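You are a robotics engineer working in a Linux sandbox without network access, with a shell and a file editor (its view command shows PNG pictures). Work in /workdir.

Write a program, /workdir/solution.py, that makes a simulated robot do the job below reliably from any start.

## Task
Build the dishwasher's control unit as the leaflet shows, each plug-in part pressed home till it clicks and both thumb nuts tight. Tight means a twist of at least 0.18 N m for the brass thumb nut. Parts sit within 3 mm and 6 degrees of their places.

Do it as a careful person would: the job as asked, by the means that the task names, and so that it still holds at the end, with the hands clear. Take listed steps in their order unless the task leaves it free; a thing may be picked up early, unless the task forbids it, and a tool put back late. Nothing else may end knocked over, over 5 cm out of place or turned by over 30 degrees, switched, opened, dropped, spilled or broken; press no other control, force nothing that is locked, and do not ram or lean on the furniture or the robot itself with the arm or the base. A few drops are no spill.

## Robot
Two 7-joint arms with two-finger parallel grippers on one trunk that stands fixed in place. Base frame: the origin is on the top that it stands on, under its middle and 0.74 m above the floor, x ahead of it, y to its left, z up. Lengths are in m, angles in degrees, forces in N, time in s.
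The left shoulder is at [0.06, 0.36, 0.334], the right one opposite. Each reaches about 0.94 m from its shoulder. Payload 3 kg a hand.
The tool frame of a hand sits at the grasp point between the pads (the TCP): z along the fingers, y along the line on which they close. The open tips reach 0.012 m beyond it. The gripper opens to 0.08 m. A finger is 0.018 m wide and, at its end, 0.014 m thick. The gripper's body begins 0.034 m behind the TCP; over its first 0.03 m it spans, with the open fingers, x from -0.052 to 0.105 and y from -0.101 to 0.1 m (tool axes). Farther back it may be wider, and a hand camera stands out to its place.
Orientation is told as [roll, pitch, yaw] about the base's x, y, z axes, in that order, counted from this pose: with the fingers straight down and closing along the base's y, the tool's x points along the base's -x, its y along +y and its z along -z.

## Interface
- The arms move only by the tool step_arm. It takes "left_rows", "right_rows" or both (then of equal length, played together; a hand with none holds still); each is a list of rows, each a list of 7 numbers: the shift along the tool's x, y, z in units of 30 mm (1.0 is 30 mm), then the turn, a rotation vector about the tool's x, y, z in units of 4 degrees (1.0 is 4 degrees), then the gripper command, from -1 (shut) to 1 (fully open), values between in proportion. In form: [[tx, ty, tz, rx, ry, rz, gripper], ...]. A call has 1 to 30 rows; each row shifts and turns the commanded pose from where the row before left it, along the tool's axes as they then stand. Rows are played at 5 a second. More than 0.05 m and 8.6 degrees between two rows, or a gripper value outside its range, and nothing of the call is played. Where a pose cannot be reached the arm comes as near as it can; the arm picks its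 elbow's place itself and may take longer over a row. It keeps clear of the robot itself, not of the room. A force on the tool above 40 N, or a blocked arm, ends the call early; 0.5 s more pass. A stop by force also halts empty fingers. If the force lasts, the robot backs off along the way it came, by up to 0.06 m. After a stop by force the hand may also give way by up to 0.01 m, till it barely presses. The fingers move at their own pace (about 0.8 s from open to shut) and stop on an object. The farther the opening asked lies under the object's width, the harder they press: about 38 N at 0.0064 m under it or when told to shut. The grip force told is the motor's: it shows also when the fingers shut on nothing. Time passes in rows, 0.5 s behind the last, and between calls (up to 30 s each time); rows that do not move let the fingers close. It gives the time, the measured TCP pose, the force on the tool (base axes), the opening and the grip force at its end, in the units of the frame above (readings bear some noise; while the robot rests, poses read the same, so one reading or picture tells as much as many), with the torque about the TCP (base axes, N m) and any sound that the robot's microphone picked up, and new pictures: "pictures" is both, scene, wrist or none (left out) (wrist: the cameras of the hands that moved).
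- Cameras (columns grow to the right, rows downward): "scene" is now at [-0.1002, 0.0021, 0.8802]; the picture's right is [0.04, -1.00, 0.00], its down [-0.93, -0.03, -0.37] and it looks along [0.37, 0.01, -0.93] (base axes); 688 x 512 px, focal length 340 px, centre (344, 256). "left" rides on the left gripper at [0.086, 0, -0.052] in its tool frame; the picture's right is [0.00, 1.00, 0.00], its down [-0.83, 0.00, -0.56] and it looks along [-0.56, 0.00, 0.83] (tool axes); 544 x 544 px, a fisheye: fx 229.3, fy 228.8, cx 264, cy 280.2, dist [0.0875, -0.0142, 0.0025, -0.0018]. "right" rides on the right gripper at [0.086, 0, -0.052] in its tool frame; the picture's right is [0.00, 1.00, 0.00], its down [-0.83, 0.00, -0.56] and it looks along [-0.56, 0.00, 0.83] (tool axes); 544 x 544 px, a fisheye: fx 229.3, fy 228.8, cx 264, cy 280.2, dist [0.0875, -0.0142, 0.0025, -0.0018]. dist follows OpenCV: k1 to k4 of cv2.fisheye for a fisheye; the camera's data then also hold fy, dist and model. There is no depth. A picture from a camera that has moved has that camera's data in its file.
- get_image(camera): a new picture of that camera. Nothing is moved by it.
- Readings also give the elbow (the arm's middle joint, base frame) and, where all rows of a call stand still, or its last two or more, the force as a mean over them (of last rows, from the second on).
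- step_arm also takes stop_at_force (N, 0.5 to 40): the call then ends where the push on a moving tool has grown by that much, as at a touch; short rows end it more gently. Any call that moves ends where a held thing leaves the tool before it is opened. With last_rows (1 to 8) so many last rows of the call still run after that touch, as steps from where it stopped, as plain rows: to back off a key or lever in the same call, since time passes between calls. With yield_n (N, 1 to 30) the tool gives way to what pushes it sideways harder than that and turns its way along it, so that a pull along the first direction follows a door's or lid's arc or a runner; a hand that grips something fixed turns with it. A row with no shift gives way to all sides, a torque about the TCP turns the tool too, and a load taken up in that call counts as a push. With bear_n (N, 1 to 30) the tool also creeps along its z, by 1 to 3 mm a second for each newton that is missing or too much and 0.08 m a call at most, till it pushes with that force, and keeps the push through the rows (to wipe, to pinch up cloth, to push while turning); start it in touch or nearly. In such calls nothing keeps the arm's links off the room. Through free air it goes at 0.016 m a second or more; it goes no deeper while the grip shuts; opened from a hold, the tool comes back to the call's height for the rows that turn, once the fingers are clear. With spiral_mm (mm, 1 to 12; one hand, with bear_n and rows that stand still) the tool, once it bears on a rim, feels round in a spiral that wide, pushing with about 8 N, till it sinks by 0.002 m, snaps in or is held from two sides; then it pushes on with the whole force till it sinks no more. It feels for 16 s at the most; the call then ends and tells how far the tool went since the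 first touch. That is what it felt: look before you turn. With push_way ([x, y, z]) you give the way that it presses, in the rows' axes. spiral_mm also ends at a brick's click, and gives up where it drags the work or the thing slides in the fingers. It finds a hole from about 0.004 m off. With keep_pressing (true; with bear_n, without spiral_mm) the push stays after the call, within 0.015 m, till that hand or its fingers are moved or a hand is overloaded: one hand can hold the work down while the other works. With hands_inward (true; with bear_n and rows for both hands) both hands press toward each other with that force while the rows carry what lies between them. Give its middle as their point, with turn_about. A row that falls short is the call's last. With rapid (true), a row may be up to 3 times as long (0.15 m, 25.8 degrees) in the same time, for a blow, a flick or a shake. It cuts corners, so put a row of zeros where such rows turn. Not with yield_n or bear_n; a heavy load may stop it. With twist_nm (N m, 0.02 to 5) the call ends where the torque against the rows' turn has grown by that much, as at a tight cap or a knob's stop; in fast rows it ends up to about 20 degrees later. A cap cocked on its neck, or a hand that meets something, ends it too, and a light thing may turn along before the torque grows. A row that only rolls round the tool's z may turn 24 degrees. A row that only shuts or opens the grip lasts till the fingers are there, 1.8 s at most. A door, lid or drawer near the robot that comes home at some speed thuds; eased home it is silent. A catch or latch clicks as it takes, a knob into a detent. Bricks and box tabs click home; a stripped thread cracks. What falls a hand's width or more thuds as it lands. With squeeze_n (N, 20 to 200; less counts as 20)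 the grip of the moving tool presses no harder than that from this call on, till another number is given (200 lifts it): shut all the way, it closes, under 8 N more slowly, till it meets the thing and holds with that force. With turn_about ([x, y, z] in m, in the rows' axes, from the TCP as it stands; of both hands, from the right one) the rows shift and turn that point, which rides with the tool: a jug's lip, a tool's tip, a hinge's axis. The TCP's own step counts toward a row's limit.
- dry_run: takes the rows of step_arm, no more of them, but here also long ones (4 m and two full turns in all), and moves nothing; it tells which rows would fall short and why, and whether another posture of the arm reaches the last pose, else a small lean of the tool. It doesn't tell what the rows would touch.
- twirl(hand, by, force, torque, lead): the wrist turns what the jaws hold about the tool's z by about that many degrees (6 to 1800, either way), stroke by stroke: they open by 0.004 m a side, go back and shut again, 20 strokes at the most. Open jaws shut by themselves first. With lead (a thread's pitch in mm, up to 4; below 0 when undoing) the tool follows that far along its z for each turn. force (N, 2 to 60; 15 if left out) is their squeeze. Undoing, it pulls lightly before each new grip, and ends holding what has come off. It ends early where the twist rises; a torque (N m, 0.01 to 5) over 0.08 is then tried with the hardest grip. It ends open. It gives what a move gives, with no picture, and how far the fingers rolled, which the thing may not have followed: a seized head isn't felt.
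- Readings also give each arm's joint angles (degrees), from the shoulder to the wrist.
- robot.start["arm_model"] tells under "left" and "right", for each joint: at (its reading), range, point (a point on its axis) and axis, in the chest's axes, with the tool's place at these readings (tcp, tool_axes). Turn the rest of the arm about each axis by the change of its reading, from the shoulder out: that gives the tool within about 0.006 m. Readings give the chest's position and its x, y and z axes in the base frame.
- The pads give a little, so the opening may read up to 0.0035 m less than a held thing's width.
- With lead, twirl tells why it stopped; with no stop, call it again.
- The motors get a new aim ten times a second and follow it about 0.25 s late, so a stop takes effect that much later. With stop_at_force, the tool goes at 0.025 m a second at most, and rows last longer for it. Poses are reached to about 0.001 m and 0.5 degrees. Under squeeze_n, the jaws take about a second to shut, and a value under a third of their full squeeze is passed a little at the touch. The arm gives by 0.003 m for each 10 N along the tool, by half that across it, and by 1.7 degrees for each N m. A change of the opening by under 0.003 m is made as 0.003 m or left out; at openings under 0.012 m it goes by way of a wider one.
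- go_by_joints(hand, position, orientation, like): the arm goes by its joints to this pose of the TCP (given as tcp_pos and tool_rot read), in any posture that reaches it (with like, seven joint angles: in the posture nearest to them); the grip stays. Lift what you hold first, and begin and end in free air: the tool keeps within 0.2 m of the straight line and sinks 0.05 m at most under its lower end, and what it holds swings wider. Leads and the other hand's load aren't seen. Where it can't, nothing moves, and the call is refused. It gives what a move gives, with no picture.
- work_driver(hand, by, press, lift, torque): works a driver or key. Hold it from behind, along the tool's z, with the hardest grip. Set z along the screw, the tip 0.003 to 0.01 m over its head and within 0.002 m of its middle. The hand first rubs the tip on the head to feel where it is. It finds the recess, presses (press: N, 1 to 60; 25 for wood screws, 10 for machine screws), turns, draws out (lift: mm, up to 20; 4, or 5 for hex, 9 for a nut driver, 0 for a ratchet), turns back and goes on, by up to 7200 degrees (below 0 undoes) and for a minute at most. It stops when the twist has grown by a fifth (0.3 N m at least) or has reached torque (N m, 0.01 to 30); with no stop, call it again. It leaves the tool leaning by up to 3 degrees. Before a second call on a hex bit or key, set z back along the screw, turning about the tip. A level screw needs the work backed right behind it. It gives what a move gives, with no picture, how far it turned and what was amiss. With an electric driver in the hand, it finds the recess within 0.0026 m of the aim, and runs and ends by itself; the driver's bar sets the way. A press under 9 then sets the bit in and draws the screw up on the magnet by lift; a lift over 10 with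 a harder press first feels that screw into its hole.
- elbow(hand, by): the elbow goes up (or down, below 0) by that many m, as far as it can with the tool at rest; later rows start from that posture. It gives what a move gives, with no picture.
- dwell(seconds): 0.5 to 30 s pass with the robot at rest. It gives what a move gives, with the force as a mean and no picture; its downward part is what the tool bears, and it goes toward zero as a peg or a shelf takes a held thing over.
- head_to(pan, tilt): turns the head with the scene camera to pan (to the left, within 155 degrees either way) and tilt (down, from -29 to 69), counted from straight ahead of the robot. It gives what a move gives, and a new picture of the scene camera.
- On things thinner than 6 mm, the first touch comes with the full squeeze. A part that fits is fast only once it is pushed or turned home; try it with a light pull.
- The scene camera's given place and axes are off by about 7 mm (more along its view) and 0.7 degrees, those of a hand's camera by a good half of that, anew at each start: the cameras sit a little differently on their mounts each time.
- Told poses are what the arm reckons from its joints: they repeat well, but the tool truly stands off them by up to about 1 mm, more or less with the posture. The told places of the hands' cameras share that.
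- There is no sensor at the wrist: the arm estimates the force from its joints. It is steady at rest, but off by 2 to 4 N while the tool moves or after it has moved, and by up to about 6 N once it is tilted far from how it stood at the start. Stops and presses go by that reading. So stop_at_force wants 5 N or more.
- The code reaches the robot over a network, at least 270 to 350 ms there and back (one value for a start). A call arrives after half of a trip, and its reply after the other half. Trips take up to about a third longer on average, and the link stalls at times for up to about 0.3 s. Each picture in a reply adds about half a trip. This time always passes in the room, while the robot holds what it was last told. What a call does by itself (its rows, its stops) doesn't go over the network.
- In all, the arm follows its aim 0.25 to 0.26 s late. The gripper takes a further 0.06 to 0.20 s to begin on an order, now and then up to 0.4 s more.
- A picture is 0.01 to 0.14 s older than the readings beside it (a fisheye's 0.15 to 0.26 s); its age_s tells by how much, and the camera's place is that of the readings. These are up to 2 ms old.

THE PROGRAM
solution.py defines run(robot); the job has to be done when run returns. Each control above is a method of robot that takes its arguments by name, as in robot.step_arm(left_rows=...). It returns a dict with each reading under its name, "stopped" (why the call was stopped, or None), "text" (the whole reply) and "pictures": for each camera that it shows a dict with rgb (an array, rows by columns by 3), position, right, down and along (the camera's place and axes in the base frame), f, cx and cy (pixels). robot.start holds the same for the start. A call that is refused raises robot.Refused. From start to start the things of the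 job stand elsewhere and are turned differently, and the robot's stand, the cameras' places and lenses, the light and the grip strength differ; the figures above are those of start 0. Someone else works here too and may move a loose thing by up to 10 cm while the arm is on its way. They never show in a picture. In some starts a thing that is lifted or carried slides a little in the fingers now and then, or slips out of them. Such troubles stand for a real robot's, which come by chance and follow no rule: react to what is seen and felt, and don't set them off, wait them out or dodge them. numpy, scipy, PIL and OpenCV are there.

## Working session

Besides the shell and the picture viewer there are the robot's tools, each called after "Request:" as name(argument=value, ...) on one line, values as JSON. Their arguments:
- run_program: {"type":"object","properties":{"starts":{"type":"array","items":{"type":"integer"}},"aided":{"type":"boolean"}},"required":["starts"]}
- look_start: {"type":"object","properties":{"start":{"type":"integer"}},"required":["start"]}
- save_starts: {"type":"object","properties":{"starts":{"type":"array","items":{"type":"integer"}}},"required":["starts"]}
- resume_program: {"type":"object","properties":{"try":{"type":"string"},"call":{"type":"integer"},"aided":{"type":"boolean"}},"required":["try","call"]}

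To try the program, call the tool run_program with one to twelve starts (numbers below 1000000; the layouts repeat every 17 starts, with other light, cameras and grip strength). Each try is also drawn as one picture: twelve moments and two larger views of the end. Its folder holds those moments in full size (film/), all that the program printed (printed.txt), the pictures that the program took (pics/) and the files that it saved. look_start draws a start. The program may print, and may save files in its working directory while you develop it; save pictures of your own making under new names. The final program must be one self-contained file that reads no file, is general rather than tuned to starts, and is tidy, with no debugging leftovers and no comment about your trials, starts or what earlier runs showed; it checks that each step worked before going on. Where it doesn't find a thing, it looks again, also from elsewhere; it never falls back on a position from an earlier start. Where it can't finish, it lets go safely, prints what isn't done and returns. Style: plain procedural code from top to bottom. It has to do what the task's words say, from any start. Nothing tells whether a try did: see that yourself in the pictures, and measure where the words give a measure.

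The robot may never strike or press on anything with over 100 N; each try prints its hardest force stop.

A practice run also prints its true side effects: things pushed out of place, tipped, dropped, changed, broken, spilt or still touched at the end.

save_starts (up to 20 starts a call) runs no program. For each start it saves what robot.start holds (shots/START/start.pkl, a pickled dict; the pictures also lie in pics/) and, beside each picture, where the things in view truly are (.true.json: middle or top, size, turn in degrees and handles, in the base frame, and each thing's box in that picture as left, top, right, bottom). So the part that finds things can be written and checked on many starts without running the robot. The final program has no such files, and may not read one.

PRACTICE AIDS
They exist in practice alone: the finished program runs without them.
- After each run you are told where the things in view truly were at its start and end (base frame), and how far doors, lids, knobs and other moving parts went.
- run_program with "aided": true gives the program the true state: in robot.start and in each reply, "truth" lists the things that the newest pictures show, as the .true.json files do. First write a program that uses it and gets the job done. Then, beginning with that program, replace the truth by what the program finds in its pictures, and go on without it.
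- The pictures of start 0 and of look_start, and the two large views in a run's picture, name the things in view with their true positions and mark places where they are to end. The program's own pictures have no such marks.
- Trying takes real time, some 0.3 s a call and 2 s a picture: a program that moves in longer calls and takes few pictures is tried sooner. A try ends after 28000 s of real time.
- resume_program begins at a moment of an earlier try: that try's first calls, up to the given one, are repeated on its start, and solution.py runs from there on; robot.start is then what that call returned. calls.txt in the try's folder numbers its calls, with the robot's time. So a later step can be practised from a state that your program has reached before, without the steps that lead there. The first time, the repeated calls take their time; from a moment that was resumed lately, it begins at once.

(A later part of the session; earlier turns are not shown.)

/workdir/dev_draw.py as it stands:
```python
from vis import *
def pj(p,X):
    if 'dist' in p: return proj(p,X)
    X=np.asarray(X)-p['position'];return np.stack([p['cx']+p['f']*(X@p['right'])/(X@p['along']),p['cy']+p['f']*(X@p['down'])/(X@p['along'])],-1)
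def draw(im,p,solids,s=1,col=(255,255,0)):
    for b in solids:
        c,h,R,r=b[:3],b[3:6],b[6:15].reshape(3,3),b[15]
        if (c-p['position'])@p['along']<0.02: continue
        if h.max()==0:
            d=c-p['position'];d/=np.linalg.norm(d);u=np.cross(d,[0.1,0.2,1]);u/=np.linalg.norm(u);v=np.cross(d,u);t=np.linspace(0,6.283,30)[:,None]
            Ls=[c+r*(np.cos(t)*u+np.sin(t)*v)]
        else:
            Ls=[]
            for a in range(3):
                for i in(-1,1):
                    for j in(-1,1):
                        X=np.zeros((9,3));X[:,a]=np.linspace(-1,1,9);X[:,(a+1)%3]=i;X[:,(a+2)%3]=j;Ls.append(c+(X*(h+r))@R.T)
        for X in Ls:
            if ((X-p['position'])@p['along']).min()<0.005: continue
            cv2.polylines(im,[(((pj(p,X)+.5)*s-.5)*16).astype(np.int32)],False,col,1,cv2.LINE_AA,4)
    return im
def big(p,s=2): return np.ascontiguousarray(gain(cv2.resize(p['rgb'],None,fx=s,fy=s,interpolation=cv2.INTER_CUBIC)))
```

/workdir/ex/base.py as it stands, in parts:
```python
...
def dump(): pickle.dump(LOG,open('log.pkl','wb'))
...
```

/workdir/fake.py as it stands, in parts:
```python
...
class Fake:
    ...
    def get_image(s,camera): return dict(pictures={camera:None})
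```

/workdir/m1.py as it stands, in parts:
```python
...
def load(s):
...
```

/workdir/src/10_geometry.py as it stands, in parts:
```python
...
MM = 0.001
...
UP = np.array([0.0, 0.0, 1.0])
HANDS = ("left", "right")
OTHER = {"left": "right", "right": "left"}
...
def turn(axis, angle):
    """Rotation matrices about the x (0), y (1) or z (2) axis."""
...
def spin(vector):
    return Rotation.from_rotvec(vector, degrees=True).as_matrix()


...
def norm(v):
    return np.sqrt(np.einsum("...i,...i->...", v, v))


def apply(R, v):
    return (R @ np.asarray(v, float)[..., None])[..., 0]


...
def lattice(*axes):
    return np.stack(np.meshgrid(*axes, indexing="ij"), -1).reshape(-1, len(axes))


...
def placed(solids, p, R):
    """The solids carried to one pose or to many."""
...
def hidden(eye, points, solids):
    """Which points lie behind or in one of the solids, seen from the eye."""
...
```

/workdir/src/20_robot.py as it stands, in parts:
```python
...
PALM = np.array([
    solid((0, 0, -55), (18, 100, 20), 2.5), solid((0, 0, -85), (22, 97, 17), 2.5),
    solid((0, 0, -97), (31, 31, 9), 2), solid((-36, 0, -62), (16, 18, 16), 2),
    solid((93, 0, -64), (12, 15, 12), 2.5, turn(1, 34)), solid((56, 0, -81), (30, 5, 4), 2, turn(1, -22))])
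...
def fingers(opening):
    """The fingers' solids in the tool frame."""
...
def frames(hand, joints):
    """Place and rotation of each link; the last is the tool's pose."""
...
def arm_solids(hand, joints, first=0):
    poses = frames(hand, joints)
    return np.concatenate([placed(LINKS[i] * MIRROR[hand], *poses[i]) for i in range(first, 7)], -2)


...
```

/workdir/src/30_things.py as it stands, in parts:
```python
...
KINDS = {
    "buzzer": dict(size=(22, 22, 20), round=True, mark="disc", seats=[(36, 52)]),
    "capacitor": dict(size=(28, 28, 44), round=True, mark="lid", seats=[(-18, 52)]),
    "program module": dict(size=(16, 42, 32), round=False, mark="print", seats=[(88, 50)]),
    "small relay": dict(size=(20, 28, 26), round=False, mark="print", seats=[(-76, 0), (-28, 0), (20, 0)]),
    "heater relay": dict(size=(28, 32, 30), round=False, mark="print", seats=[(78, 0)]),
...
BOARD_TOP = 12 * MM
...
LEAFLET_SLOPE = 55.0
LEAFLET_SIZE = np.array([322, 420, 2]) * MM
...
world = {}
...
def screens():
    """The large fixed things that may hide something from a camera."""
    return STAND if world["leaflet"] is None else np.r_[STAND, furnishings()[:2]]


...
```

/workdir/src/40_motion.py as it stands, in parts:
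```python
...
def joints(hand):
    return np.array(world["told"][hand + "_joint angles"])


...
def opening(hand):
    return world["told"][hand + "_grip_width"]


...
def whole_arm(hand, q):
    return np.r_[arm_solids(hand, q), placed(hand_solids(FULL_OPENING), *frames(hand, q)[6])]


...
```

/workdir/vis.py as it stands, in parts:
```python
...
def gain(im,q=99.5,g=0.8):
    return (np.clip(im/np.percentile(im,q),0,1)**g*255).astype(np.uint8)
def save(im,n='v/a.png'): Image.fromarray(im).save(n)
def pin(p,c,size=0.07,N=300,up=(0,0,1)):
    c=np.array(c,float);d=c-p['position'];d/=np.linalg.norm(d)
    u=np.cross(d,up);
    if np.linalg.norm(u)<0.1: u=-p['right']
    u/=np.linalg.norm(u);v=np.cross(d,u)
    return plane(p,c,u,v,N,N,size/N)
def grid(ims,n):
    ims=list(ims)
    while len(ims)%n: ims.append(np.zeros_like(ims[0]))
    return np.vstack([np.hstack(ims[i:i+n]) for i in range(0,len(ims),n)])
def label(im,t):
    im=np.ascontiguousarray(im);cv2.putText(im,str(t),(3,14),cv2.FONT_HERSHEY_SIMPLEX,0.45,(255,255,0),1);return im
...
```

Request:
run_program(starts=[0,18,36,58,81,101], aided=true)

```text
start 0: the program ran to its end; ended at 291 s after 166 calls; force stops 0; side effects: none; picture: runs/006_start0/film.png
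truly, at the start (base frame, m): control board chassis middle [0.304, 0.108, 0.042], turned -93.0 degrees; spacer post middle [0.233, 0.462, 0.026], turned -50.0 degrees; spacer post middle [0.414, 0.467, 0.026], turned 55.0 degrees; splash guard middle [0.459, 0.089, 0.012], turned -90.0 degrees; small relay middle [0.346, 0.47, 0.01], turned -43.0 degrees; small relay middle [0.435, 0.3, 0.01], turned -18.0 degrees; small relay middle [0.381, 0.317, 0.01], turned -95.0 degrees; heater relay middle [0.137, 0.166, 0.016], turned -84.0 degrees; red fuse plug middle [0.162, 0.078, 0.007], turned 114.0 degrees; yellow fuse plug middle [0.05, -0.093, 0.007], turned -110.0 degrees; white jumper middle [0.449, -0.114, 0.008], turned 35.0 degrees; blue jumper middle [0.14, -0.128, 0.008], turned 18.0 degrees; program module middle [0.248, 0.351, 0.008], turned -178.0 degrees; capacitor can middle [0.258, -0.343, 0.014], turned 131.0 degrees; round buzzer middle [0.279, -0.228, 0.01], turned 9.0 degrees; brass thumb nut middle [0.167, -0.057, 0.007], turned -56.0 degrees
truly, at the end (base frame, m): control board chassis middle [0.304, 0.108, 0.042], turned -93.0 degrees; splash guard middle [0.459, 0.089, 0.012], turned -90.0 degrees; heater relay middle [0.137, 0.166, 0.016], turned -84.0 degrees; red fuse plug middle [0.162, 0.078, 0.007], turned 114.0 degrees; yellow fuse plug middle [0.05, -0.093, 0.007], turned -110.0 degrees; white jumper middle [0.449, -0.114, 0.008], turned 35.0 degrees; blue jumper middle [0.14, -0.128, 0.008], turned 18.0 degrees; program module middle [0.248, 0.351, 0.008], turned -178.0 degrees; capacitor can middle [0.258, -0.343, 0.014], turned 131.0 degrees; round buzzer middle [0.279, -0.228, 0.01], turned 9.0 degrees; brass thumb nut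 middle [0.167, -0.057, 0.007], turned -56.0 degrees; brass thumb nut middle [0.33, -0.177, 0.007], turned 68.0 degrees
no leaflet
290.8 16

start 18: the program ran to its end; ended at 205 s after 120 calls; force stops 0; side effects: none; picture: runs/006_start18/film.png
truly, at the start (base frame, m): control board chassis middle [0.298, -0.002, 0.042], turned 96.0 degrees; spacer post middle [0.349, 0.237, 0.026], turned 155.0 degrees; spacer post middle [0.423, 0.27, 0.026], turned -23.0 degrees; splash guard middle [0.46, -0.026, 0.012], turned -91.0 degrees; small relay middle [0.467, 0.191, 0.01], turned -78.0 degrees; small relay middle [0.168, -0.024, 0.01], turned 96.0 degrees; red fuse plug middle [0.177, -0.3, 0.007], turned 29.0 degrees; yellow fuse plug middle [0.415, -0.311, 0.007], turned -62.0 degrees; white jumper middle [0.212, -0.221, 0.008], turned 68.0 degrees; blue jumper middle [0.362, -0.291, 0.008], turned 122.0 degrees; program module middle [0.391, 0.19, 0.008], turned 83.0 degrees; capacitor can middle [0.227, -0.485, 0.014], turned -58.0 degrees; round buzzer middle [0.457, -0.373, 0.01], turned -11.0 degrees; brass thumb nut middle [0.402, -0.223, 0.007], turned 164.0 degrees; brass thumb nut middle [0.494, -0.272, 0.007], turned -80.0 degrees; control unit leaflet middle [0.614, -0.02, 0.133], turned -90.0 degrees
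truly, at the end (base frame, m): control board chassis middle [0.298, -0.002, 0.042], turned 96.0 degrees; spacer post middle [0.349, 0.237, 0.026], turned 155.0 degrees; spacer post middle [0.423, 0.27, 0.026], turned -23.0 degrees; splash guard middle [0.46, -0.026, 0.012], turned -91.0 degrees; small relay middle [0.467, 0.191, 0.01], turned -78.0 degrees; small relay middle [0.168, -0.024, 0.01], turned 96.0 degrees; heater relay middle [0.082, 0.182, 0.016], turned -86.0 degrees; red fuse plug middle [0.177, -0.3, 0.007], turned 29.0 degrees; yellow fuse plug middle [0.415, -0.311, 0.007], turned -62.0 degrees; white jumper middle [0.212, -0.221, 0.008], turned 68.0 degrees; blue jumper middle [0.362, -0.291, 0.008], turned 122.0 degrees; program module middle [0.391, 0.19, 0.008], turned 83.0 degrees; capacitor can middle [0.227, -0.485, 0.014], turned -58.0 degrees; round buzzer middle [0.457, -0.373, 0.01], turned -11.0 degrees; brass thumb nut middle [0.402, -0.223, 0.007], turned 164.0 degrees; brass thumb nut middle [0.494, -0.272, 0.007], turned -80.0 degrees
fail red fuse 0
204.1 16

start 36: the program ran to its end; ended at 251 s after 142 calls; force stops 0; side effects: none; picture: runs/006_start36/film.png
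truly, at the start (base frame, m): control board chassis middle [0.233, 0.064, 0.042], turned -2.0 degrees; spacer post middle [0.4, 0.219, 0.026], turned 42.0 degrees; spacer post middle [0.453, 0.296, 0.026], turned 5.0 degrees; splash guard middle [0.449, -0.013, 0.012], turned -96.0 degrees; small relay middle [0.228, 0.257, 0.01], turned -88.0 degrees; small relay middle [0.334, 0.496, 0.01], turned 115.0 degrees; small relay middle [0.023, 0.183, 0.01], turned 97.0 degrees; heater relay middle [0.295, 0.312, 0.016], turned 28.0 degrees; red fuse plug middle [0.344, -0.08, 0.007], turned 128.0 degrees; yellow fuse plug middle [0.408, -0.205, 0.007], turned 174.0 degrees; white jumper middle [0.172, -0.234, 0.008], turned -74.0 degrees; blue jumper middle [0.287, -0.084, 0.008], turned 143.0 degrees; program module middle [0.379, 0.308, 0.008], turned -156.0 degrees; capacitor can middle [0.299, -0.234, 0.014], turned 125.0 degrees; round buzzer middle [0.311, -0.292, 0.01], turned -20.0 degrees; brass thumb nut middle [0.501, -0.274, 0.007], turned 166.0 degrees
truly, at the end (base frame, m): control board chassis middle [0.233, 0.064, 0.042], turned -2.0 degrees; spacer post middle [0.4, 0.219, 0.026], turned 42.0 degrees; splash guard middle [0.449, -0.013, 0.012], turned -96.0 degrees; small relay middle [0.228, 0.257, 0.01], turned -88.0 degrees; small relay middle [0.023, 0.183, 0.01], turned 97.0 degrees; heater relay middle [0.295, 0.312, 0.016], turned 28.0 degrees; red fuse plug middle [0.344, -0.08, 0.007], turned 128.0 degrees; yellow fuse plug middle [0.408, -0.205, 0.007], turned 174.0 degrees; white jumper middle [0.172, -0.234, 0.008], turned -74.0 degrees; blue jumper middle [0.287, -0.084, 0.008], turned 143.0 degrees; program module middle [0.379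, 0.308, 0.008], turned -156.0 degrees; capacitor can middle [0.299, -0.234, 0.014], turned 125.0 degrees; round buzzer middle [0.311, -0.292, 0.01], turned -20.0 degrees; brass thumb nut middle [0.501, -0.274, 0.007], turned 166.0 degrees; brass thumb nut middle [0.206, -0.122, 0.007], turned 90.0 degrees; control unit leaflet middle [0.614, 0.03, 0.133], turned -90.0 degrees
no leaflet
fail small relay 8
250.6 15

start 58: the program ran to its end; ended at 230 s after 123 calls; force stops 0; side effects: none; picture: runs/006_start58/film.png
truly, at the start (base frame, m): control board chassis middle [0.18, 0.012, 0.042], turned -78.0 degrees; spacer post middle [0.389, 0.274, 0.026], turned 64.0 degrees; spacer post middle [0.34, 0.322, 0.026], turned 117.0 degrees; splash guard middle [0.448, -0.027, 0.012], turned -92.0 degrees; small relay middle [0.226, 0.229, 0.01], turned -109.0 degrees; small relay middle [0.356, 0.183, 0.01], turned -107.0 degrees; small relay middle [0.446, 0.377, 0.01], turned 81.0 degrees; heater relay middle [0.426, 0.189, 0.016], turned 20.0 degrees; red fuse plug middle [0.337, -0.114, 0.007], turned 33.0 degrees; yellow fuse plug middle [0.339, -0.307, 0.007], turned 172.0 degrees; white jumper middle [0.143, -0.277, 0.008], turned 161.0 degrees; blue jumper middle [0.497, -0.293, 0.008], turned -114.0 degrees; program module middle [0.275, 0.322, 0.008], turned 103.0 degrees; capacitor can middle [0.351, -0.183, 0.014], turned 2.0 degrees; round buzzer middle [0.233, -0.177, 0.01], turned 50.0 degrees; brass thumb nut middle [0.453, -0.402, 0.007], turned -65.0 degrees
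truly, at the end (base frame, m): control board chassis middle [0.18, 0.012, 0.042], turned -78.0 degrees; spacer post middle [0.389, 0.274, 0.026], turned 64.0 degrees; spacer post middle [0.34, 0.322, 0.026], turned 117.0 degrees; splash guard middle [0.448, -0.027, 0.012], turned -92.0 degrees; small relay middle [0.226, 0.229, 0.01], turned -109.0 degrees; small relay middle [0.356, 0.183, 0.01], turned -107.0 degrees; small relay middle [0.446, 0.377, 0.01], turned 81.0 degrees; heater relay middle [0.426, 0.189, 0.016], turned 20.0 degrees; red fuse plug middle [0.337, -0.114, 0.007], turned 33.0 degrees; yellow fuse plug middle [0.339, -0.307, 0.007], turned 172.0 degrees; white jumper middle [0.143, -0.277, 0.008], turned 161.0 degrees; blue jumper middle [0.468, -0.198, 0.008], turned -109.0 degrees; program module middle [0.275, 0.322, 0.008], turned 103.0 degrees; capacitor can middle [0.351, -0.183, 0.014], turned 2.0 degrees; round buzzer middle [0.233, -0.177, 0.01], turned 50.0 degrees; brass thumb nut middle [0.453, -0.402, 0.007], turned -65.0 degrees
no leaflet
229.2 15

start 81: the program ran to its end; ended at 276 s after 169 calls; force stops 0; side effects: none; picture: runs/006_start81/film.png
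truly, at the start (base frame, m): control board chassis middle [0.283, -0.045, 0.042], turned -91.0 degrees; spacer post middle [0.288, 0.18, 0.026], turned -110.0 degrees; spacer post middle [0.25, 0.345, 0.026], turned 6.0 degrees; splash guard middle [0.465, -0.02, 0.012], turned -89.0 degrees; small relay middle [0.358, 0.194, 0.01], turned 129.0 degrees; small relay middle [0.249, 0.254, 0.01], turned 166.0 degrees; small relay middle [0.046, 0.074, 0.01], turned 27.0 degrees; heater relay middle [0.342, 0.264, 0.016], turned 120.0 degrees; red fuse plug middle [0.384, -0.242, 0.007], turned 126.0 degrees; yellow fuse plug middle [0.121, -0.161, 0.007], turned -40.0 degrees; white jumper middle [0.235, -0.258, 0.008], turned 24.0 degrees; blue jumper middle [0.316, -0.234, 0.008], turned -3.0 degrees; program module middle [0.178, 0.137, 0.008], turned -71.0 degrees; capacitor can middle [0.439, -0.335, 0.014], turned 80.0 degrees; round buzzer middle [0.082, -0.254, 0.01], turned 91.0 degrees; brass thumb nut middle [0.257, -0.4, 0.007], turned 67.0 degrees
truly, at the end (base frame, m): control board chassis middle [0.283, -0.045, 0.042], turned -91.0 degrees; spacer post middle [0.288, 0.18, 0.026], turned -110.0 degrees; spacer post middle [0.25, 0.345, 0.026], turned 6.0 degrees; splash guard middle [0.465, -0.02, 0.012], turned -89.0 degrees; small relay middle [0.358, 0.194, 0.01], turned 129.0 degrees; small relay middle [0.249, 0.254, 0.01], turned 166.0 degrees; small relay middle [0.046, 0.074, 0.01], turned 27.0 degrees; heater relay middle [0.342, 0.264, 0.016], turned 120.0 degrees; red fuse plug middle [0.384, -0.242, 0.007], turned 126.0 degrees; yellow fuse plug middle [0.121, -0.161, 0.007], turned -40.0 degrees; white jumper middle [0.235,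 -0.258, 0.008], turned 24.0 degrees; blue jumper middle [0.316, -0.234, 0.008], turned -3.0 degrees; program module middle [0.178, 0.137, 0.008], turned -71.0 degrees; capacitor can middle [0.439, -0.335, 0.014], turned 80.0 degrees; round buzzer middle [0.082, -0.254, 0.01], turned 91.0 degrees; brass thumb nut middle [0.257, -0.4, 0.007], turned 67.0 degrees
no leaflet
fail small relay 2
fail buzzer 7
275.4 15

start 101: the program ran to its end; ended at 249 s after 135 calls; force stops 0; side effects: none; picture: runs/006_start101/film.png
truly, at the start (base frame, m): control board chassis middle [0.223, -0.063, 0.042], turned 137.0 degrees; spacer post middle [-0.082, 0.199, 0.026], turned -163.0 degrees; splash guard middle [0.343, 0.032, 0.012], turned -44.0 degrees; small relay middle [0.001, 0.167, 0.01], turned 143.0 degrees; small relay middle [0.184, 0.186, 0.01], turned 27.0 degrees; heater relay middle [0.073, 0.047, 0.016], turned 29.0 degrees; red fuse plug middle [0.306, -0.322, 0.007], turned -140.0 degrees; yellow fuse plug middle [0.575, -0.101, 0.007], turned -92.0 degrees; white jumper middle [0.138, -0.228, 0.008], turned 33.0 degrees; blue jumper middle [0.468, -0.097, 0.008], turned 66.0 degrees; program module middle [0.068, 0.183, 0.008], turned 100.0 degrees; capacitor can middle [0.493, -0.277, 0.014], turned 121.0 degrees; round buzzer middle [0.481, -0.441, 0.01], turned -26.0 degrees; brass thumb nut middle [0.429, -0.199, 0.007], turned 12.0 degrees; brass thumb nut middle [0.557, -0.336, 0.007], turned 59.0 degrees; control unit leaflet middle [0.448, 0.137, 0.133], turned -45.0 degrees
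truly, at the end (base frame, m): control board chassis middle [0.223, -0.063, 0.042], turned 137.0 degrees; spacer post middle [-0.091, -0.038, 0.026], turned -43.0 degrees; spacer post middle [-0.082, 0.199, 0.026], turned -163.0 degrees; splash guard middle [0.343, 0.032, 0.012], turned -44.0 degrees; small relay middle [0.024, 0.096, 0.01], turned 20.0 degrees; small relay middle [0.001, 0.167, 0.01], turned 143.0 degrees; heater relay middle [0.073, 0.047, 0.016], turned 29.0 degrees; red fuse plug middle [0.306, -0.322, 0.007], turned -140.0 degrees; yellow fuse plug middle [0.575, -0.101, 0.007], turned -92.0 degrees; white jumper middle [0.138, -0.228, 0.008], turned 33.0 degrees; blue jumper middle [0.468, -0.097, 0.008], turned 66.0 degrees; capacitor can middle [0.493, -0.277, 0.014], turned 121.0 degrees; round buzzer middle [0.481, -0.441, 0.01], turned -26.0 degrees; brass thumb nut middle [0.429, -0.199, 0.007], turned 12.0 degrees; brass thumb nut middle [0.557, -0.336, 0.007], turned 59.0 degrees
fail spacer 56
fail small relay 40
fail small relay 7
fail spacer 16
247.9 16
```

```bash
cd /workdir
cat > t2.py <<'E'
from vis import *
import sys
D=pickle.load(open(f'runs/006_start{sys.argv[1]}/log.pkl','rb'))
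ims=[label(cv2.resize(l['pic']['rgb'],(380,380),interpolation=cv2.INTER_AREA),l['hand']) for l in D['log'] if l['tag']=='survey']
save(grid(ims,5))
E
python3 t2.py 101
```

```text
(no output)
```

View /workdir/v/a.png

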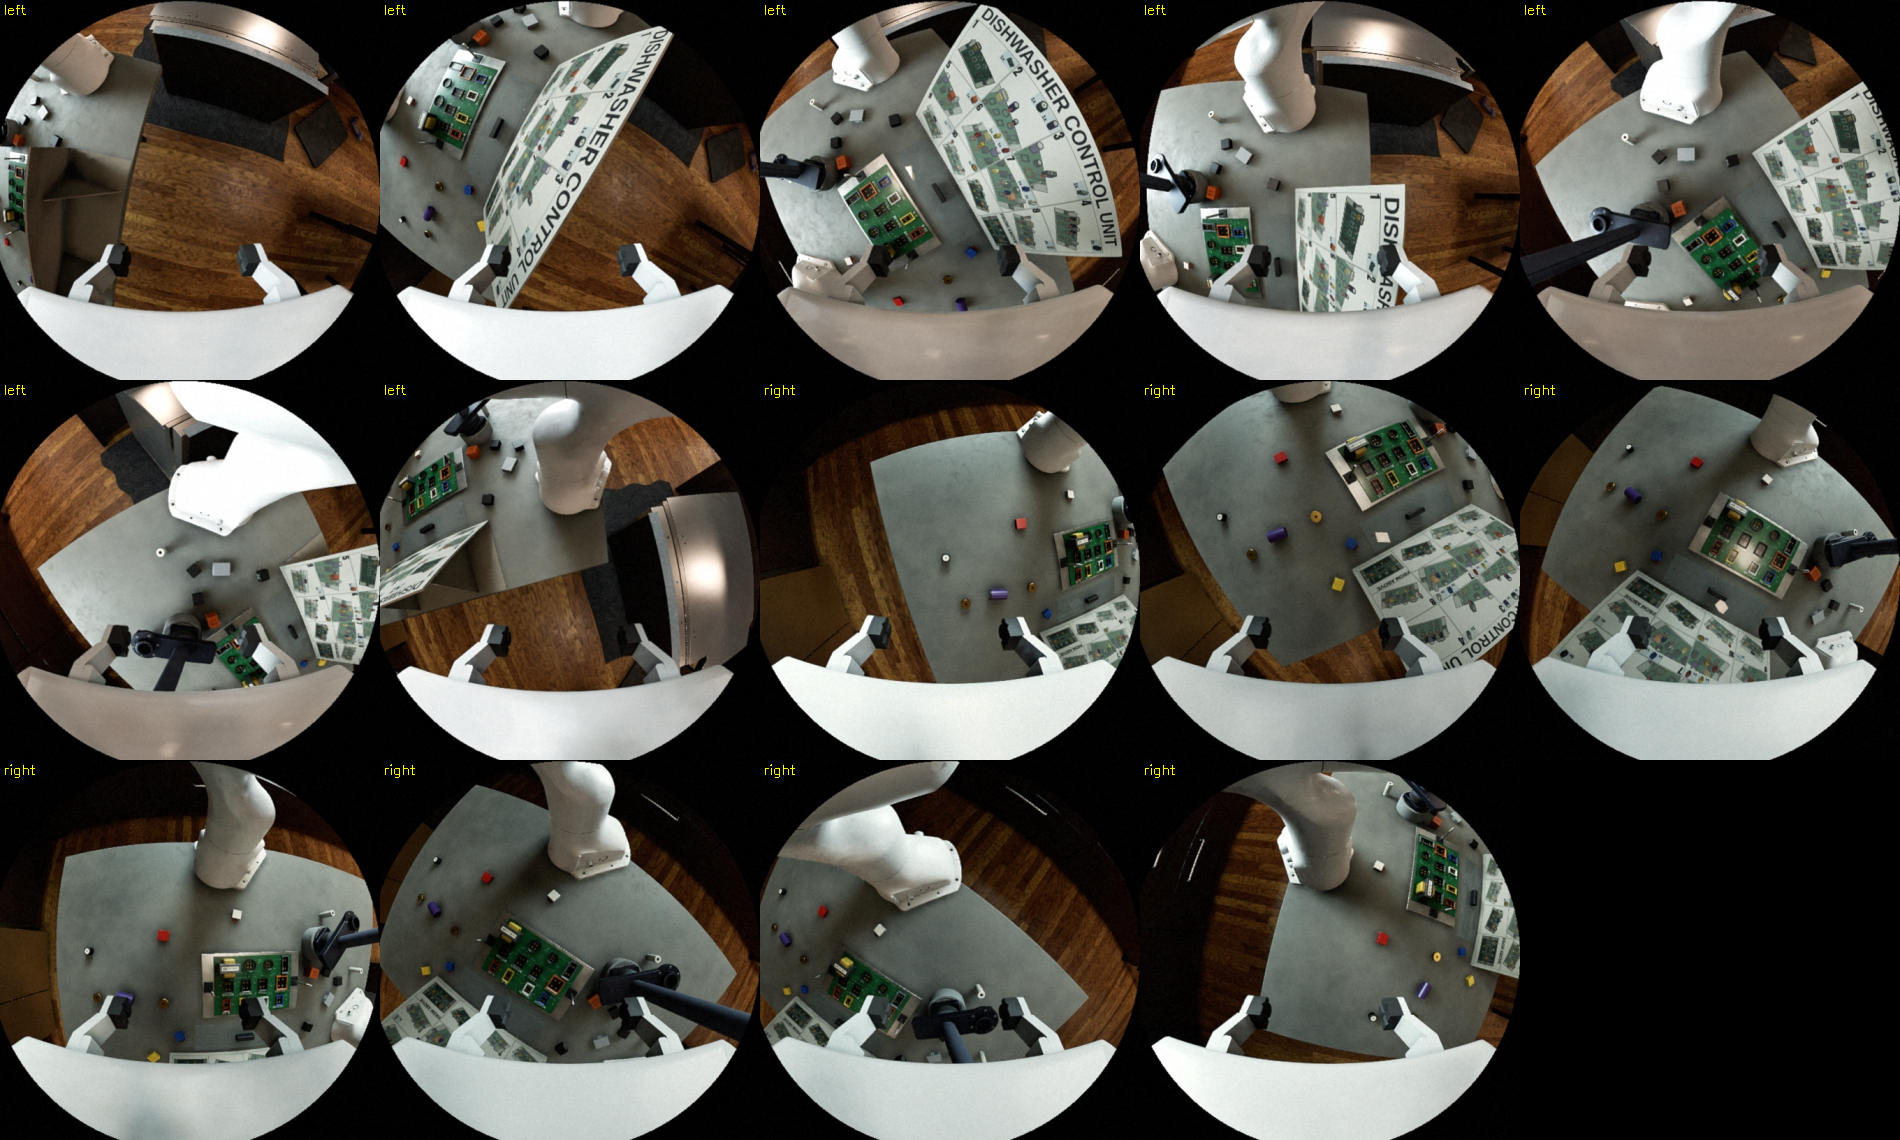

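```bash
cd /workdir && cat > t2.py <<'E'
from vis import *
import sys
ims=[]
for s in sys.argv[1:]:
  D=pickle.load(open(f'runs/006_start{s}/log.pkl','rb'))
  for k in ('small relay','program module','red fuse','yellow fuse','white jumper','blue jumper','capacitor'):
    n=[i for i,p in enumerate(D['parts']) if p['kind']==k][0]
    L=[l for l in D['log'] if l['tag']=='part %d'%n]
    for l in (L+L)[:2]:
        im=pin(l['pic'],D['parts'][n]['p'],0.065,130);ims.append(label((np.clip(im/np.median(im)*0.42,0,1)**0.8*255).astype(np.uint8),s))
save(grid(ims,14))
E
python3 t2.py 0 18 36 58 81 101
```

```text
(no output)
```

View /workdir/v/a.png

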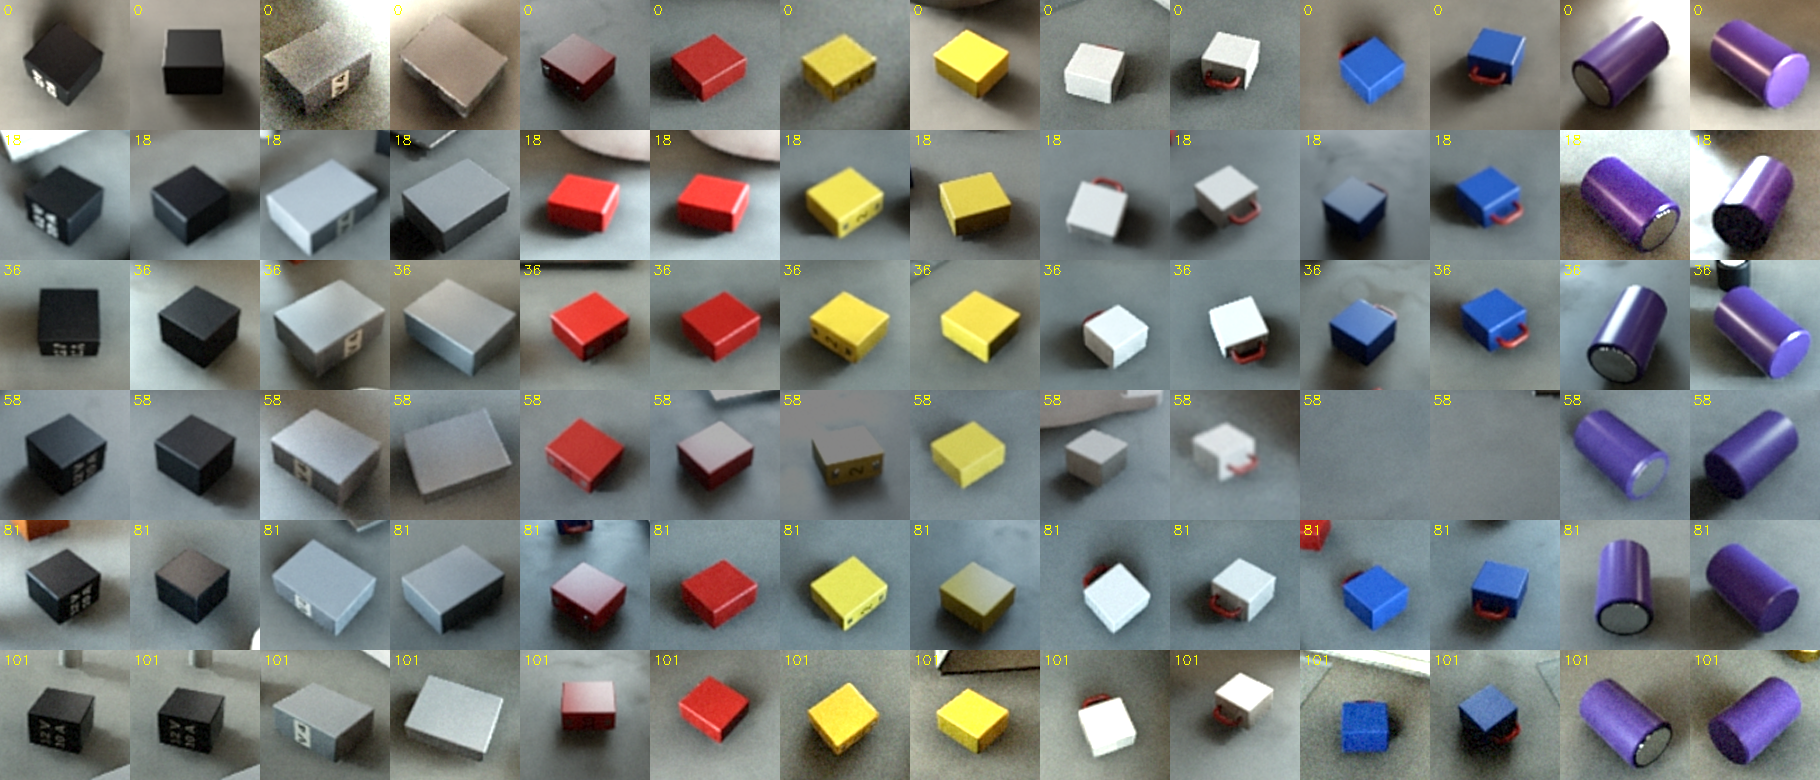

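```bash
cd /workdir && cat > src/50_pictures.py <<'E'
# ---------------------------------------------------------------- pictures

LENS_RADIUS = 262
MASK_STEP = 4


def take_picture(hand):
    """A picture of a hand's camera, with the robot's shape at that moment."""
    shot = world["robot"].get_image(camera=hand)["pictures"][hand]
    return picture_from(shot, hand, {side: joints(side) for side in HANDS}, opening(hand))


def picture_from(shot, hand, postures_, width):
    u, _, vt = np.linalg.svd(np.array([shot["right"], shot["down"], shot["along"]]).T)
    arms = np.r_[arm_solids(hand, postures_[hand])[:-5], whole_arm(OTHER[hand], postures_[OTHER[hand]])]
    own = placed(np.r_[PALM[:2], fingers(width)], *frames(hand, postures_[hand])[6])
    light = np.log(cv2.GaussianBlur(np.asarray(shot["rgb"], np.float32), (0, 0), 0.6) + 8)
    return dict(hand=hand, place=np.array(shot["position"]), axes=u @ vt, light=light, robot=np.r_[arms, own],
                focus=np.array([shot["f"], shot["fy"]]), centre=np.array([shot["cx"], shot["cy"]]),
                lens=np.r_[shot["dist"][::-1], 1.0])


def camera(picture, mount=None):
    """The camera's place and axes, corrected for how it sits on its mount (mm and degrees)."""
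    mount = world["mount"][picture["hand"]] if mount is None else mount
    return picture["place"] + picture["axes"] @ mount[:3] * MM, picture["axes"] @ spin(mount[3:])


def project(picture, points, mount=None):
    eye, axes = camera(picture, mount)
    v = (points - eye) @ axes
    r = np.hypot(v[..., 0], v[..., 1]) + 1e-12
    angle = np.minimum(np.arctan2(r, v[..., 2]), 1.6)
    scale = angle * np.polyval(picture["lens"], angle * angle) / r
    return picture["centre"] + picture["focus"] * v[..., :2] * scale[..., None]


def sample(image, pixels):
    """The image's values at pixels given in an array of any shape."""
    flat = pixels.reshape(-1, 2).astype(np.float32)
    rows = np.resize(flat, (len(flat) // 512 + 1, 512, 2))
    values = cv2.remap(image, rows, None, cv2.INTER_LINEAR).reshape((-1,) + image.shape[2:])
    return values[:len(flat)].reshape(pixels.shape[:-1] + image.shape[2:])


def open_view(picture):
    """An image that is 1 where neither the robot nor the leaflet hides the table."""
    if picture.get("screens") != len(screens()):
        height, width = picture["light"].shape[:2]
        pixels = lattice(np.arange(1.5, height, MASK_STEP), np.arange(1.5, width, MASK_STEP))[:, ::-1]
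        v = (pixels - picture["centre"]) / picture["focus"]
        angles = np.linspace(0, 1.6, 200)
        angle = np.interp(norm(v), angles * np.polyval(picture["lens"], angles * angles), angles)
        eye, axes = camera(picture)
        rays = np.c_[v * (np.sin(angle) / norm(v))[:, None], np.cos(angle)] @ axes.T
        ends = eye + rays * ((eye[2] - 0.005) / np.maximum(-rays[:, 2], 0.1))[:, None]
        free = ~hidden(eye, ends, np.r_[picture["robot"], screens()])
        free &= norm(pixels - np.array([width, height]) / 2) < LENS_RADIUS
        free = cv2.erode(free.reshape(height // MASK_STEP, -1).astype(np.float32), np.ones((3, 3)))
        picture.update(open=cv2.resize(free, (width, height)), screens=len(screens()))
    return picture["open"]


def sees(picture, points):
    return sample(open_view(picture), project(picture, points)) > 0.5


def blur(image, sigma):
    return cv2.GaussianBlur(image, (0, 0), sigma)


def weighted_median(values, weights):
    """Along the first axis."""
    order = values.argsort(0)
    total = np.take_along_axis(np.broadcast_to(weights, values.shape), order, 0).cumsum(0)
    middle = (total < total[-1] / 2).sum(0, keepdims=True)
    return np.take_along_axis(values, np.take_along_axis(order, middle, 0), 0)[0]


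def best_of(score, start, steps, rounds):
    """Climbs from start to the best nearby values, in steps that shrink."""
    offsets = lattice(*[[0, -1, 1] if step else [0] for step in steps]) * steps
    best, shrunk = np.array(start, float), 0
    for _ in range(4 * rounds):
        scores = score(best + offsets / 2 ** shrunk)
        best = best + offsets[scores.argmax()] / 2 ** shrunk
        shrunk += scores.argmax() == 0
        if shrunk == rounds:
            break
    return best, scores.max()


def spread(spots, points):
    """Points of a thing's own frame in the base frame, for each of its spots (x, y, yaw)."""
    return points @ turn(2, spots[:, 2]).transpose(0, 2, 1) + (spots * [1, 1, 0])[:, None]


E
cat > dev.py <<'E'
"load the sources and a logged run"
import pickle,glob,time,sys
for f in sorted(glob.glob('/workdir/src/*.py')): exec(compile(open(f).read(),f,'exec'))
import vis
np.set_printoptions(precision=3,suppress=True,linewidth=220)
SETS=[0,18,36,58,81,101]
def fresh():
    world.clear();world.update(parts=[],board=None,leaflet=None,load={h:None for h in HANDS},mount={h:np.zeros(6) for h in HANDS},active='left')
def load(s,run='006'):
    fresh()
    D=pickle.load(open(f'/workdir/runs/{run}_start{s}/log.pkl','rb'))
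    for l in D['log']: l['p']=picture_from(l['pic'],l['hand'],l['q'],l['w']);l['p']['tag']=l['tag']
    D['by']=lambda t:[l['p'] for l in D['log'] if l['tag'].startswith(t)]
    return D
def rgb(light): return vis.gain(np.maximum(np.exp(light)-8,0))
E
cat > t2.py <<'E'
exec(open('dev.py').read())
from dev_draw import draw
D=load(101);world['board']=D['board'];world['leaflet']=D['leaflet'];print(D['leaflet'])
ims=[]
for p in D['by']('survey')[2:6]+D['by']('survey')[11:13]:
    t=time.time();m=open_view(p);dt=time.time()-t
    im=rgb(p['light']).astype(float);im[...,0]+=(1-m)*70;ims.append(np.clip(im,0,255).astype(np.uint8))
print(dt);vis.save(vis.grid(ims,3))
E
python3 t2.py
```

```text
[ 0.381  0.07  45.   ]
0.1185159683227539
```

View /workdir/v/a.png

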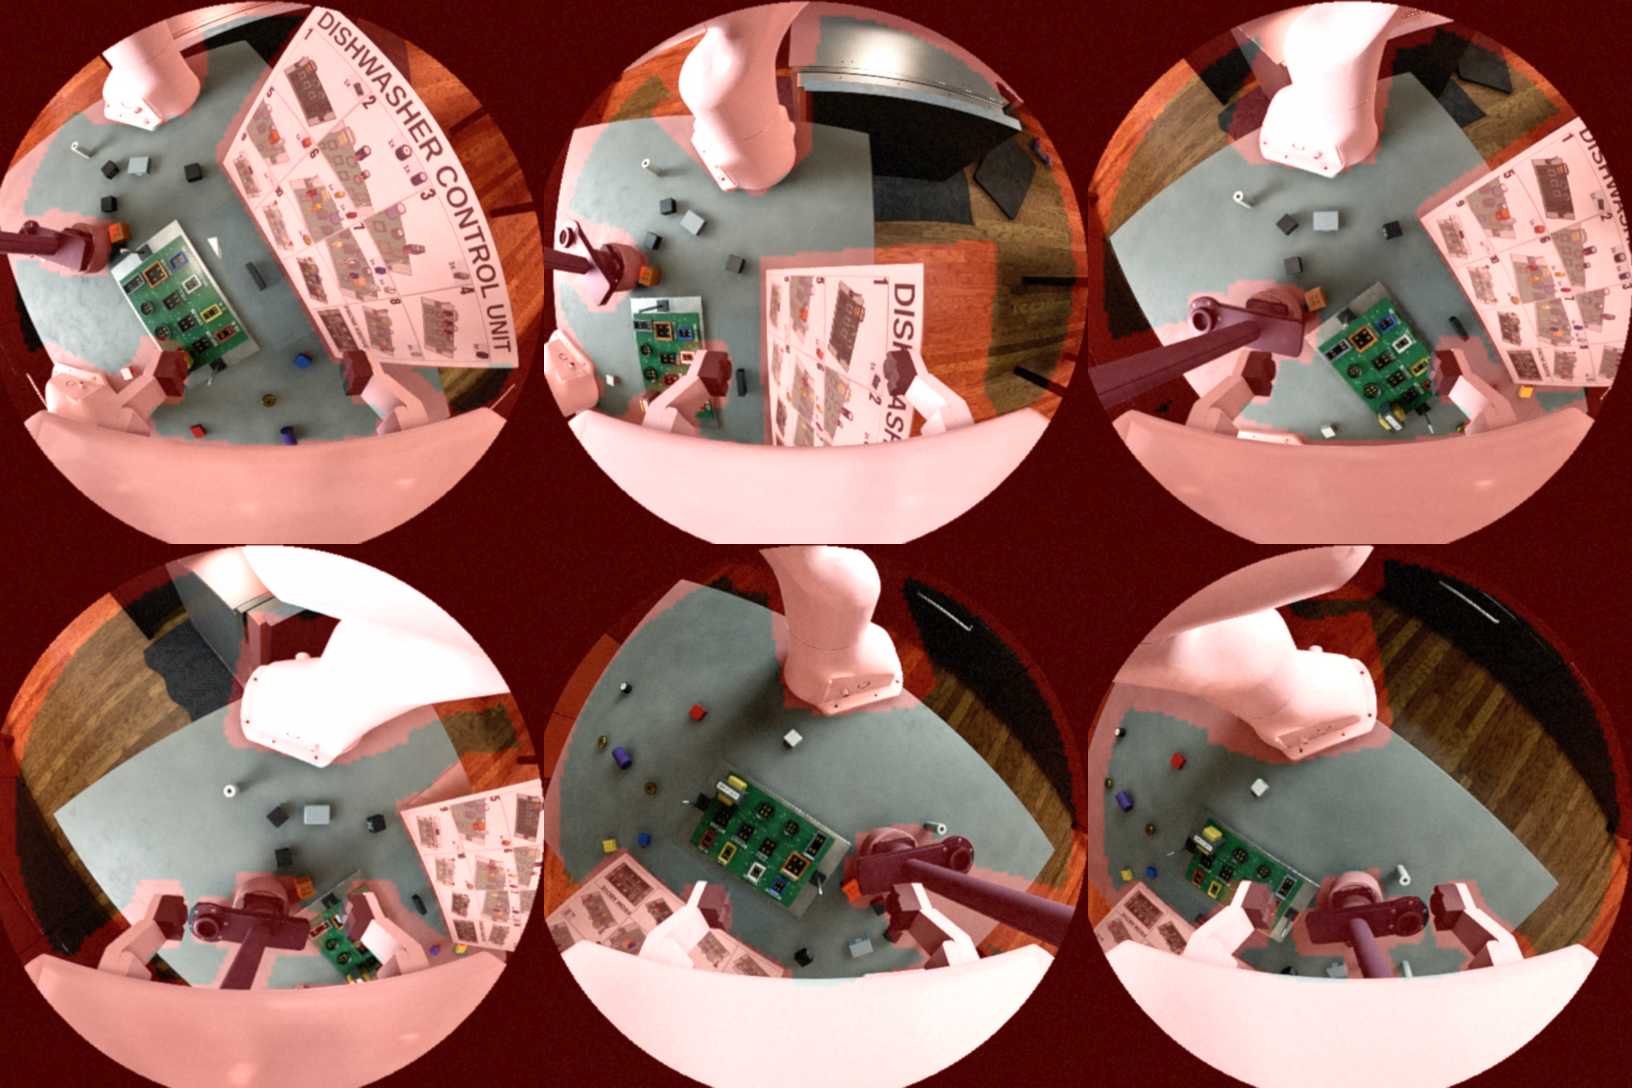

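```bash
cd /workdir && cat > src/55_board.py <<'E'
# ---------------------------------------------------------------- finding the board and the leaflet

# Bright dots on the board, in mm: its vias, and the four contacts in each socket.
VIAS = [(13.0, 64.9), (9.4, 58.8), (75.3, 64.5), (57.4, 40.4), (53.9, 25.8), (-64.0, 34.3), (-40.3, 33.7),
        (-28.7, 30.4), (-94.0, 28.4), (-43.2, 20.6), (-19.1, 23.0), (18.1, 23.6), (-47.7, 9.7), (-57.6, 5.7),
        (-96.1, 3.5), (-3.8, 4.8), (57.1, -3.1), (47.8, -7.0), (2.4, -23.1), (39.7, -29.4), (-19.0, -33.1),
        (10.8, -42.5), (3.3, -48.0), (-62.5, -49.5), (46.9, -54.3), (41.5, -57.9), (41.3, -63.0), (44.2, -68.6),
        (97.6, -37.1), (100.0, -50.1), (-74.6, -28.8)]
CONTACTS = {"buzzer": (3.2, 3.4), "capacitor": (4.0, 4.4), "program module": (3.4, 10.8), "small relay": (4.4, 6.9),
            "heater relay": (6.2, 7.9), "yellow fuse": (2.8, 6.8), "red fuse": (2.8, 6.8),
            "blue jumper": (3.2, 5.4), "white jumper": (3.2, 5.4)}
DOTS = np.array([(u, v, BOARD_TOP / MM) for u, v in VIAS + [
    (u + du, v + dv) for kind, (a, b) in CONTACTS.items() for u, v in KINDS[kind]["seats"]
    for du in (-a, a) for dv in (-b, b)]]) * MM
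WORK_AREA = ((-0.26, 0.78), (-0.7, 0.7))


def table_grid(area, step, height):
    xs, ys = np.arange(*area[0], step), np.arange(*area[1], step)
    return lattice(xs, ys, [height]).reshape(len(xs), len(ys), 3)


def sharpness(picture, points):
    """How much a picture counts at these points: more where it is near and looks down steeply."""
    way = camera(picture)[0] - points
    return sees(picture, points) * way[..., 2] / norm(way) ** 3


def green_patch(pictures):
    """Where the green circuit board lies, but for a half turn; None if it isn't seen."""
    step = 3 * MM
    grid = table_grid(WORK_AREA, step, BOARD_TOP)
    colours = np.array([sample(picture["light"], project(picture, grid)) for picture in pictures])
    weights = np.array([sharpness(picture, grid) for picture in pictures])
    green = weighted_median(colours[..., 1] - colours[..., ::2].max(-1), weights) * weights.any(0)
    mask = cv2.morphologyEx((green > 0.15).astype(np.uint8), cv2.MORPH_CLOSE, np.ones((5, 5)))
    count, labels = cv2.connectedComponents(cv2.morphologyEx(mask, cv2.MORPH_OPEN, np.ones((3, 3))))
    if count < 2:
        return None
    patch = grid[labels == np.bincount(labels.ravel(), green.ravel())[1:].argmax() + 1]
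    centre, sides, angle = cv2.minAreaRect(patch[:, :2].astype(np.float32))
    if abs(np.sort(sides) - [0.16, 0.23]).max() > 0.03:
        return None
    return np.array([*centre, angle + 90 * (sides[1] > sides[0])])


def find_dots(picture, spot, reach, slack):
    """Matches the board's dots, first as a whole within reach, then each within slack.

    Gives how well they match, which of them were found, and their pixels."""
    step, rim = 0.4 * MM, round((reach + slack) / (0.4 * MM)) + 1
    area = [(-size - rim * step, size + (rim + 1) * step) for size in (0.11, 0.072)]
    grid = table_grid(area, step, BOARD_TOP)
    places = spread(spot[None], grid.reshape(-1, 3)).reshape(grid.shape)
    flat = sample(picture["light"], project(picture, places))[..., 0]
    bright = blur(flat, 2.2) - blur(flat, 4.0)
    cells = np.round((DOTS - grid[0, 0])[:, :2] / step).astype(int)
    shown = np.flatnonzero(sees(picture, spread(spot[None], DOTS)[0]))
    windows = np.array([bright[i - rim:i + rim + 1, j - rim:j + rim + 1] for i, j in cells])
    n = round(slack / step) + 1
    votes = np.clip(windows[shown], -0.05, 0.08).sum(0)[n:-n, n:-n]
    a, b = np.unravel_index(votes.argmax(), votes.shape)
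    found, points = [], []
    for k in shown:
        w = windows[k, a:a + 2 * n + 1, b:b + 2 * n + 1]
        i, j = np.unravel_index(w.argmax(), w.shape)
        if 0 < min(i, j) and max(i, j) < 2 * n and w[i, j] > 0.03:
            fine = [(v[0] - v[2]) / (2 * (v[0] + v[2] - 2 * v[1]) - 1e-9) for v in (w[i - 1:i + 2, j], w[i, j - 1:j + 2])]
            found.append(k)
            points.append(grid[0, 0] + np.r_[cells[k] + [a + i - rim, b + j - rim] + fine, 0] * step)
    return votes.max(), np.array(found, int), project(picture, spread(spot[None], np.reshape(points, (-1, 3)))[0])


def calibrate(pictures, spot):
    """Finds together where the board lies and how both cameras sit. Tells whether the dots agree."""
    trials = [spot + [0, 0, yaw + flip] for flip in (0, 180) for yaw in (-2, 0, 2)]
    spot = max(trials, key=lambda trial: sum(find_dots(p, trial, 0.012, 0.001)[0] for p in pictures[::2]))
    x = np.r_[world["mount"]["left"], world["mount"]["right"], spot / [MM, MM, 1]]
    for reach, slack, scale in ((0.014, 0.003, 1.5), (0.004, 0.002, 0.6), (0.002, 0.0012, 0.4)):
        matches = [find_dots(picture, spot, reach, slack)[1:] for picture in pictures]

        def misses(x):
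            dots = spread(x[None, 12:] * [MM, MM, 1], DOTS)[0]
            return np.concatenate([(project(p, dots[k], x[6 * HANDS.index(p["hand"]):][:6]) - pixels).ravel()
                                   for p, (k, pixels) in zip(pictures, matches)] + [x[:12] * 0.05])

        fit = least_squares(misses, x, loss="cauchy", f_scale=scale, max_nfev=30)
        x, spot = fit.x, fit.x[12:] * [MM, MM, 1]
        world["mount"] = {"left": x[:6], "right": x[6:12]}
    world["board"] = spot
    world["dev"] = (np.median(abs(fit.fun)), [len(m[0]) for m in matches])
    return np.mean(abs(fit.fun) < 1) > 0.7 and len(fit.fun) > 40 * len(pictures)


def locate_board(picture, spot, reach=0.004):
    """The board's spot as this one picture shows it near the given one, or None."""
    for slack in (0.002, 0.0012):
        _, k, pixels = find_dots(picture, spot, reach, slack)
        if len(k) < 10:
            return None
        fit = least_squares(lambda x: (project(picture, spread(x[None] * [MM, MM, 1], DOTS[k])[0]) - pixels).ravel(),
                            spot / [MM, MM, 1], loss="cauchy", f_scale=0.7)
        spot, reach = fit.x * [MM, MM, 1], 0.001
    good = (norm(fit.fun.reshape(-1, 2)) < 1.3).sum()
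    return spot if good >= max(9, 0.55 * len(k)) else None


def find_leaflet(pictures):
    """Where the leaflet stands: its white margin has to be brighter than what lies just outside."""
    length, width = LEAFLET_SIZE[:2]
    along, across = np.linspace(0.08, 0.92, 7), np.linspace(-0.44, 0.44, 8)

    def outline(gap):
        flat = [(a * length, s * (width / 2 + gap)) for a in along for s in (-1, 1)]
        flat += [(x, a * width) for a in across for x in (-gap, length + gap)]
        return np.c_[flat, np.zeros(len(flat))] @ turn(1, -LEAFLET_SLOPE).T

    def contrast(spots, gap):
        inner, outer, total = spread(spots, outline(-gap)), spread(spots, outline(gap)), 0
        front = apply(turn(2, spots[:, 2]) @ turn(1, -LEAFLET_SLOPE), UP)
        for picture in pictures:
            grey, a, b = picture["light"][..., 1], project(picture, inner), project(picture, outer)
            facing = np.einsum("ni,ni->n", camera(picture)[0] - spots * [1, 1, 0], front) > 0.05
            rise = np.clip(sample(grey, a) - sample(grey, b), -0.4, 0.4)
            total = total + facing * (rise * sample(open_view(picture), a) * sample(open_view(picture), b)).sum(1)
        return total

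    ranges, bearings, yaws = lattice(np.arange(0.3, 0.7, 0.014), np.arange(-70, 70, 1.8), np.arange(-45, 46, 4.5)).T
    spots = np.c_[ranges * np.cos(np.radians(bearings)), ranges * np.sin(np.radians(bearings)), bearings + yaws]
    rough = [best_of(lambda s: contrast(s, 0.007), spot, [0.006, 0.006, 2], 2)
             for spot in spots[np.argsort(-contrast(spots, 0.016))[:12]]]
    spot, score = best_of(lambda s: contrast(s, 0.003), max(rough, key=lambda r: r[1])[0], [0.002, 0.002, 0.5], 2)
    world["dev"] = score
    return spot if score > 15 else None


E
cat > t2.py <<'E'
exec(open('dev.py').read())
CAL={}
for s in SETS:
    D=load(s);S=D['by']('survey');t=time.time()
    lf=find_leaflet(S);print(s,'leaflet',lf,round(world['dev']),D['leaflet'],round(time.time()-t,1));t=time.time()
    world['leaflet']=lf;world['board']=np.zeros(3)
    g=green_patch(S);print('  green',g,D['board'],round(time.time()-t,1));t=time.time()
    ok=calibrate(D['by']('board'),g);print('  cal',ok,world['board'],world['dev'],world['mount']['left'].round(1),world['mount']['right'].round(1),round(time.time()-t,1))
    E=[locate_board(p,world['board']+[.002,-.002,.3]) for p in D['by']('board')]
    print('  single',[None if e is None else ((e-world['board'])*[1e3,1e3,1]).round(1).tolist() for e in E])
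    CAL[s]=dict(mount=world['mount'],board=world['board'],leaflet=lf)
pickle.dump(CAL,open('cal.pkl','wb'))
E
python3 t2.py
```

```text
0 leaflet [0.517 0.081 0.2  ] 37 [0.514 0.089 0.   ] 4.5
  green None [  0.304   0.108 -93.   ] 1.9Traceback (most recent call last):
  File "/workdir/t2.py", line 8, in <module>
    ok=calibrate(D['by']('board'),g);print('  cal',ok,world['board'],world['dev'],world['mount']['left'].round(1),world['mount']['right'].round(1),round(time.time()-t,1))
  File "/workdir/src/55_board.py", line 76, in calibrate
    trials = [spot + [0, 0, yaw + flip] for flip in (0, 180) for yaw in (-2, 0, 2)]
              ~~~~~^~~~~~~~~~~~~~~~~~~~
TypeError: unsupported operand type(s) for +: 'NoneType' and 'list'
```

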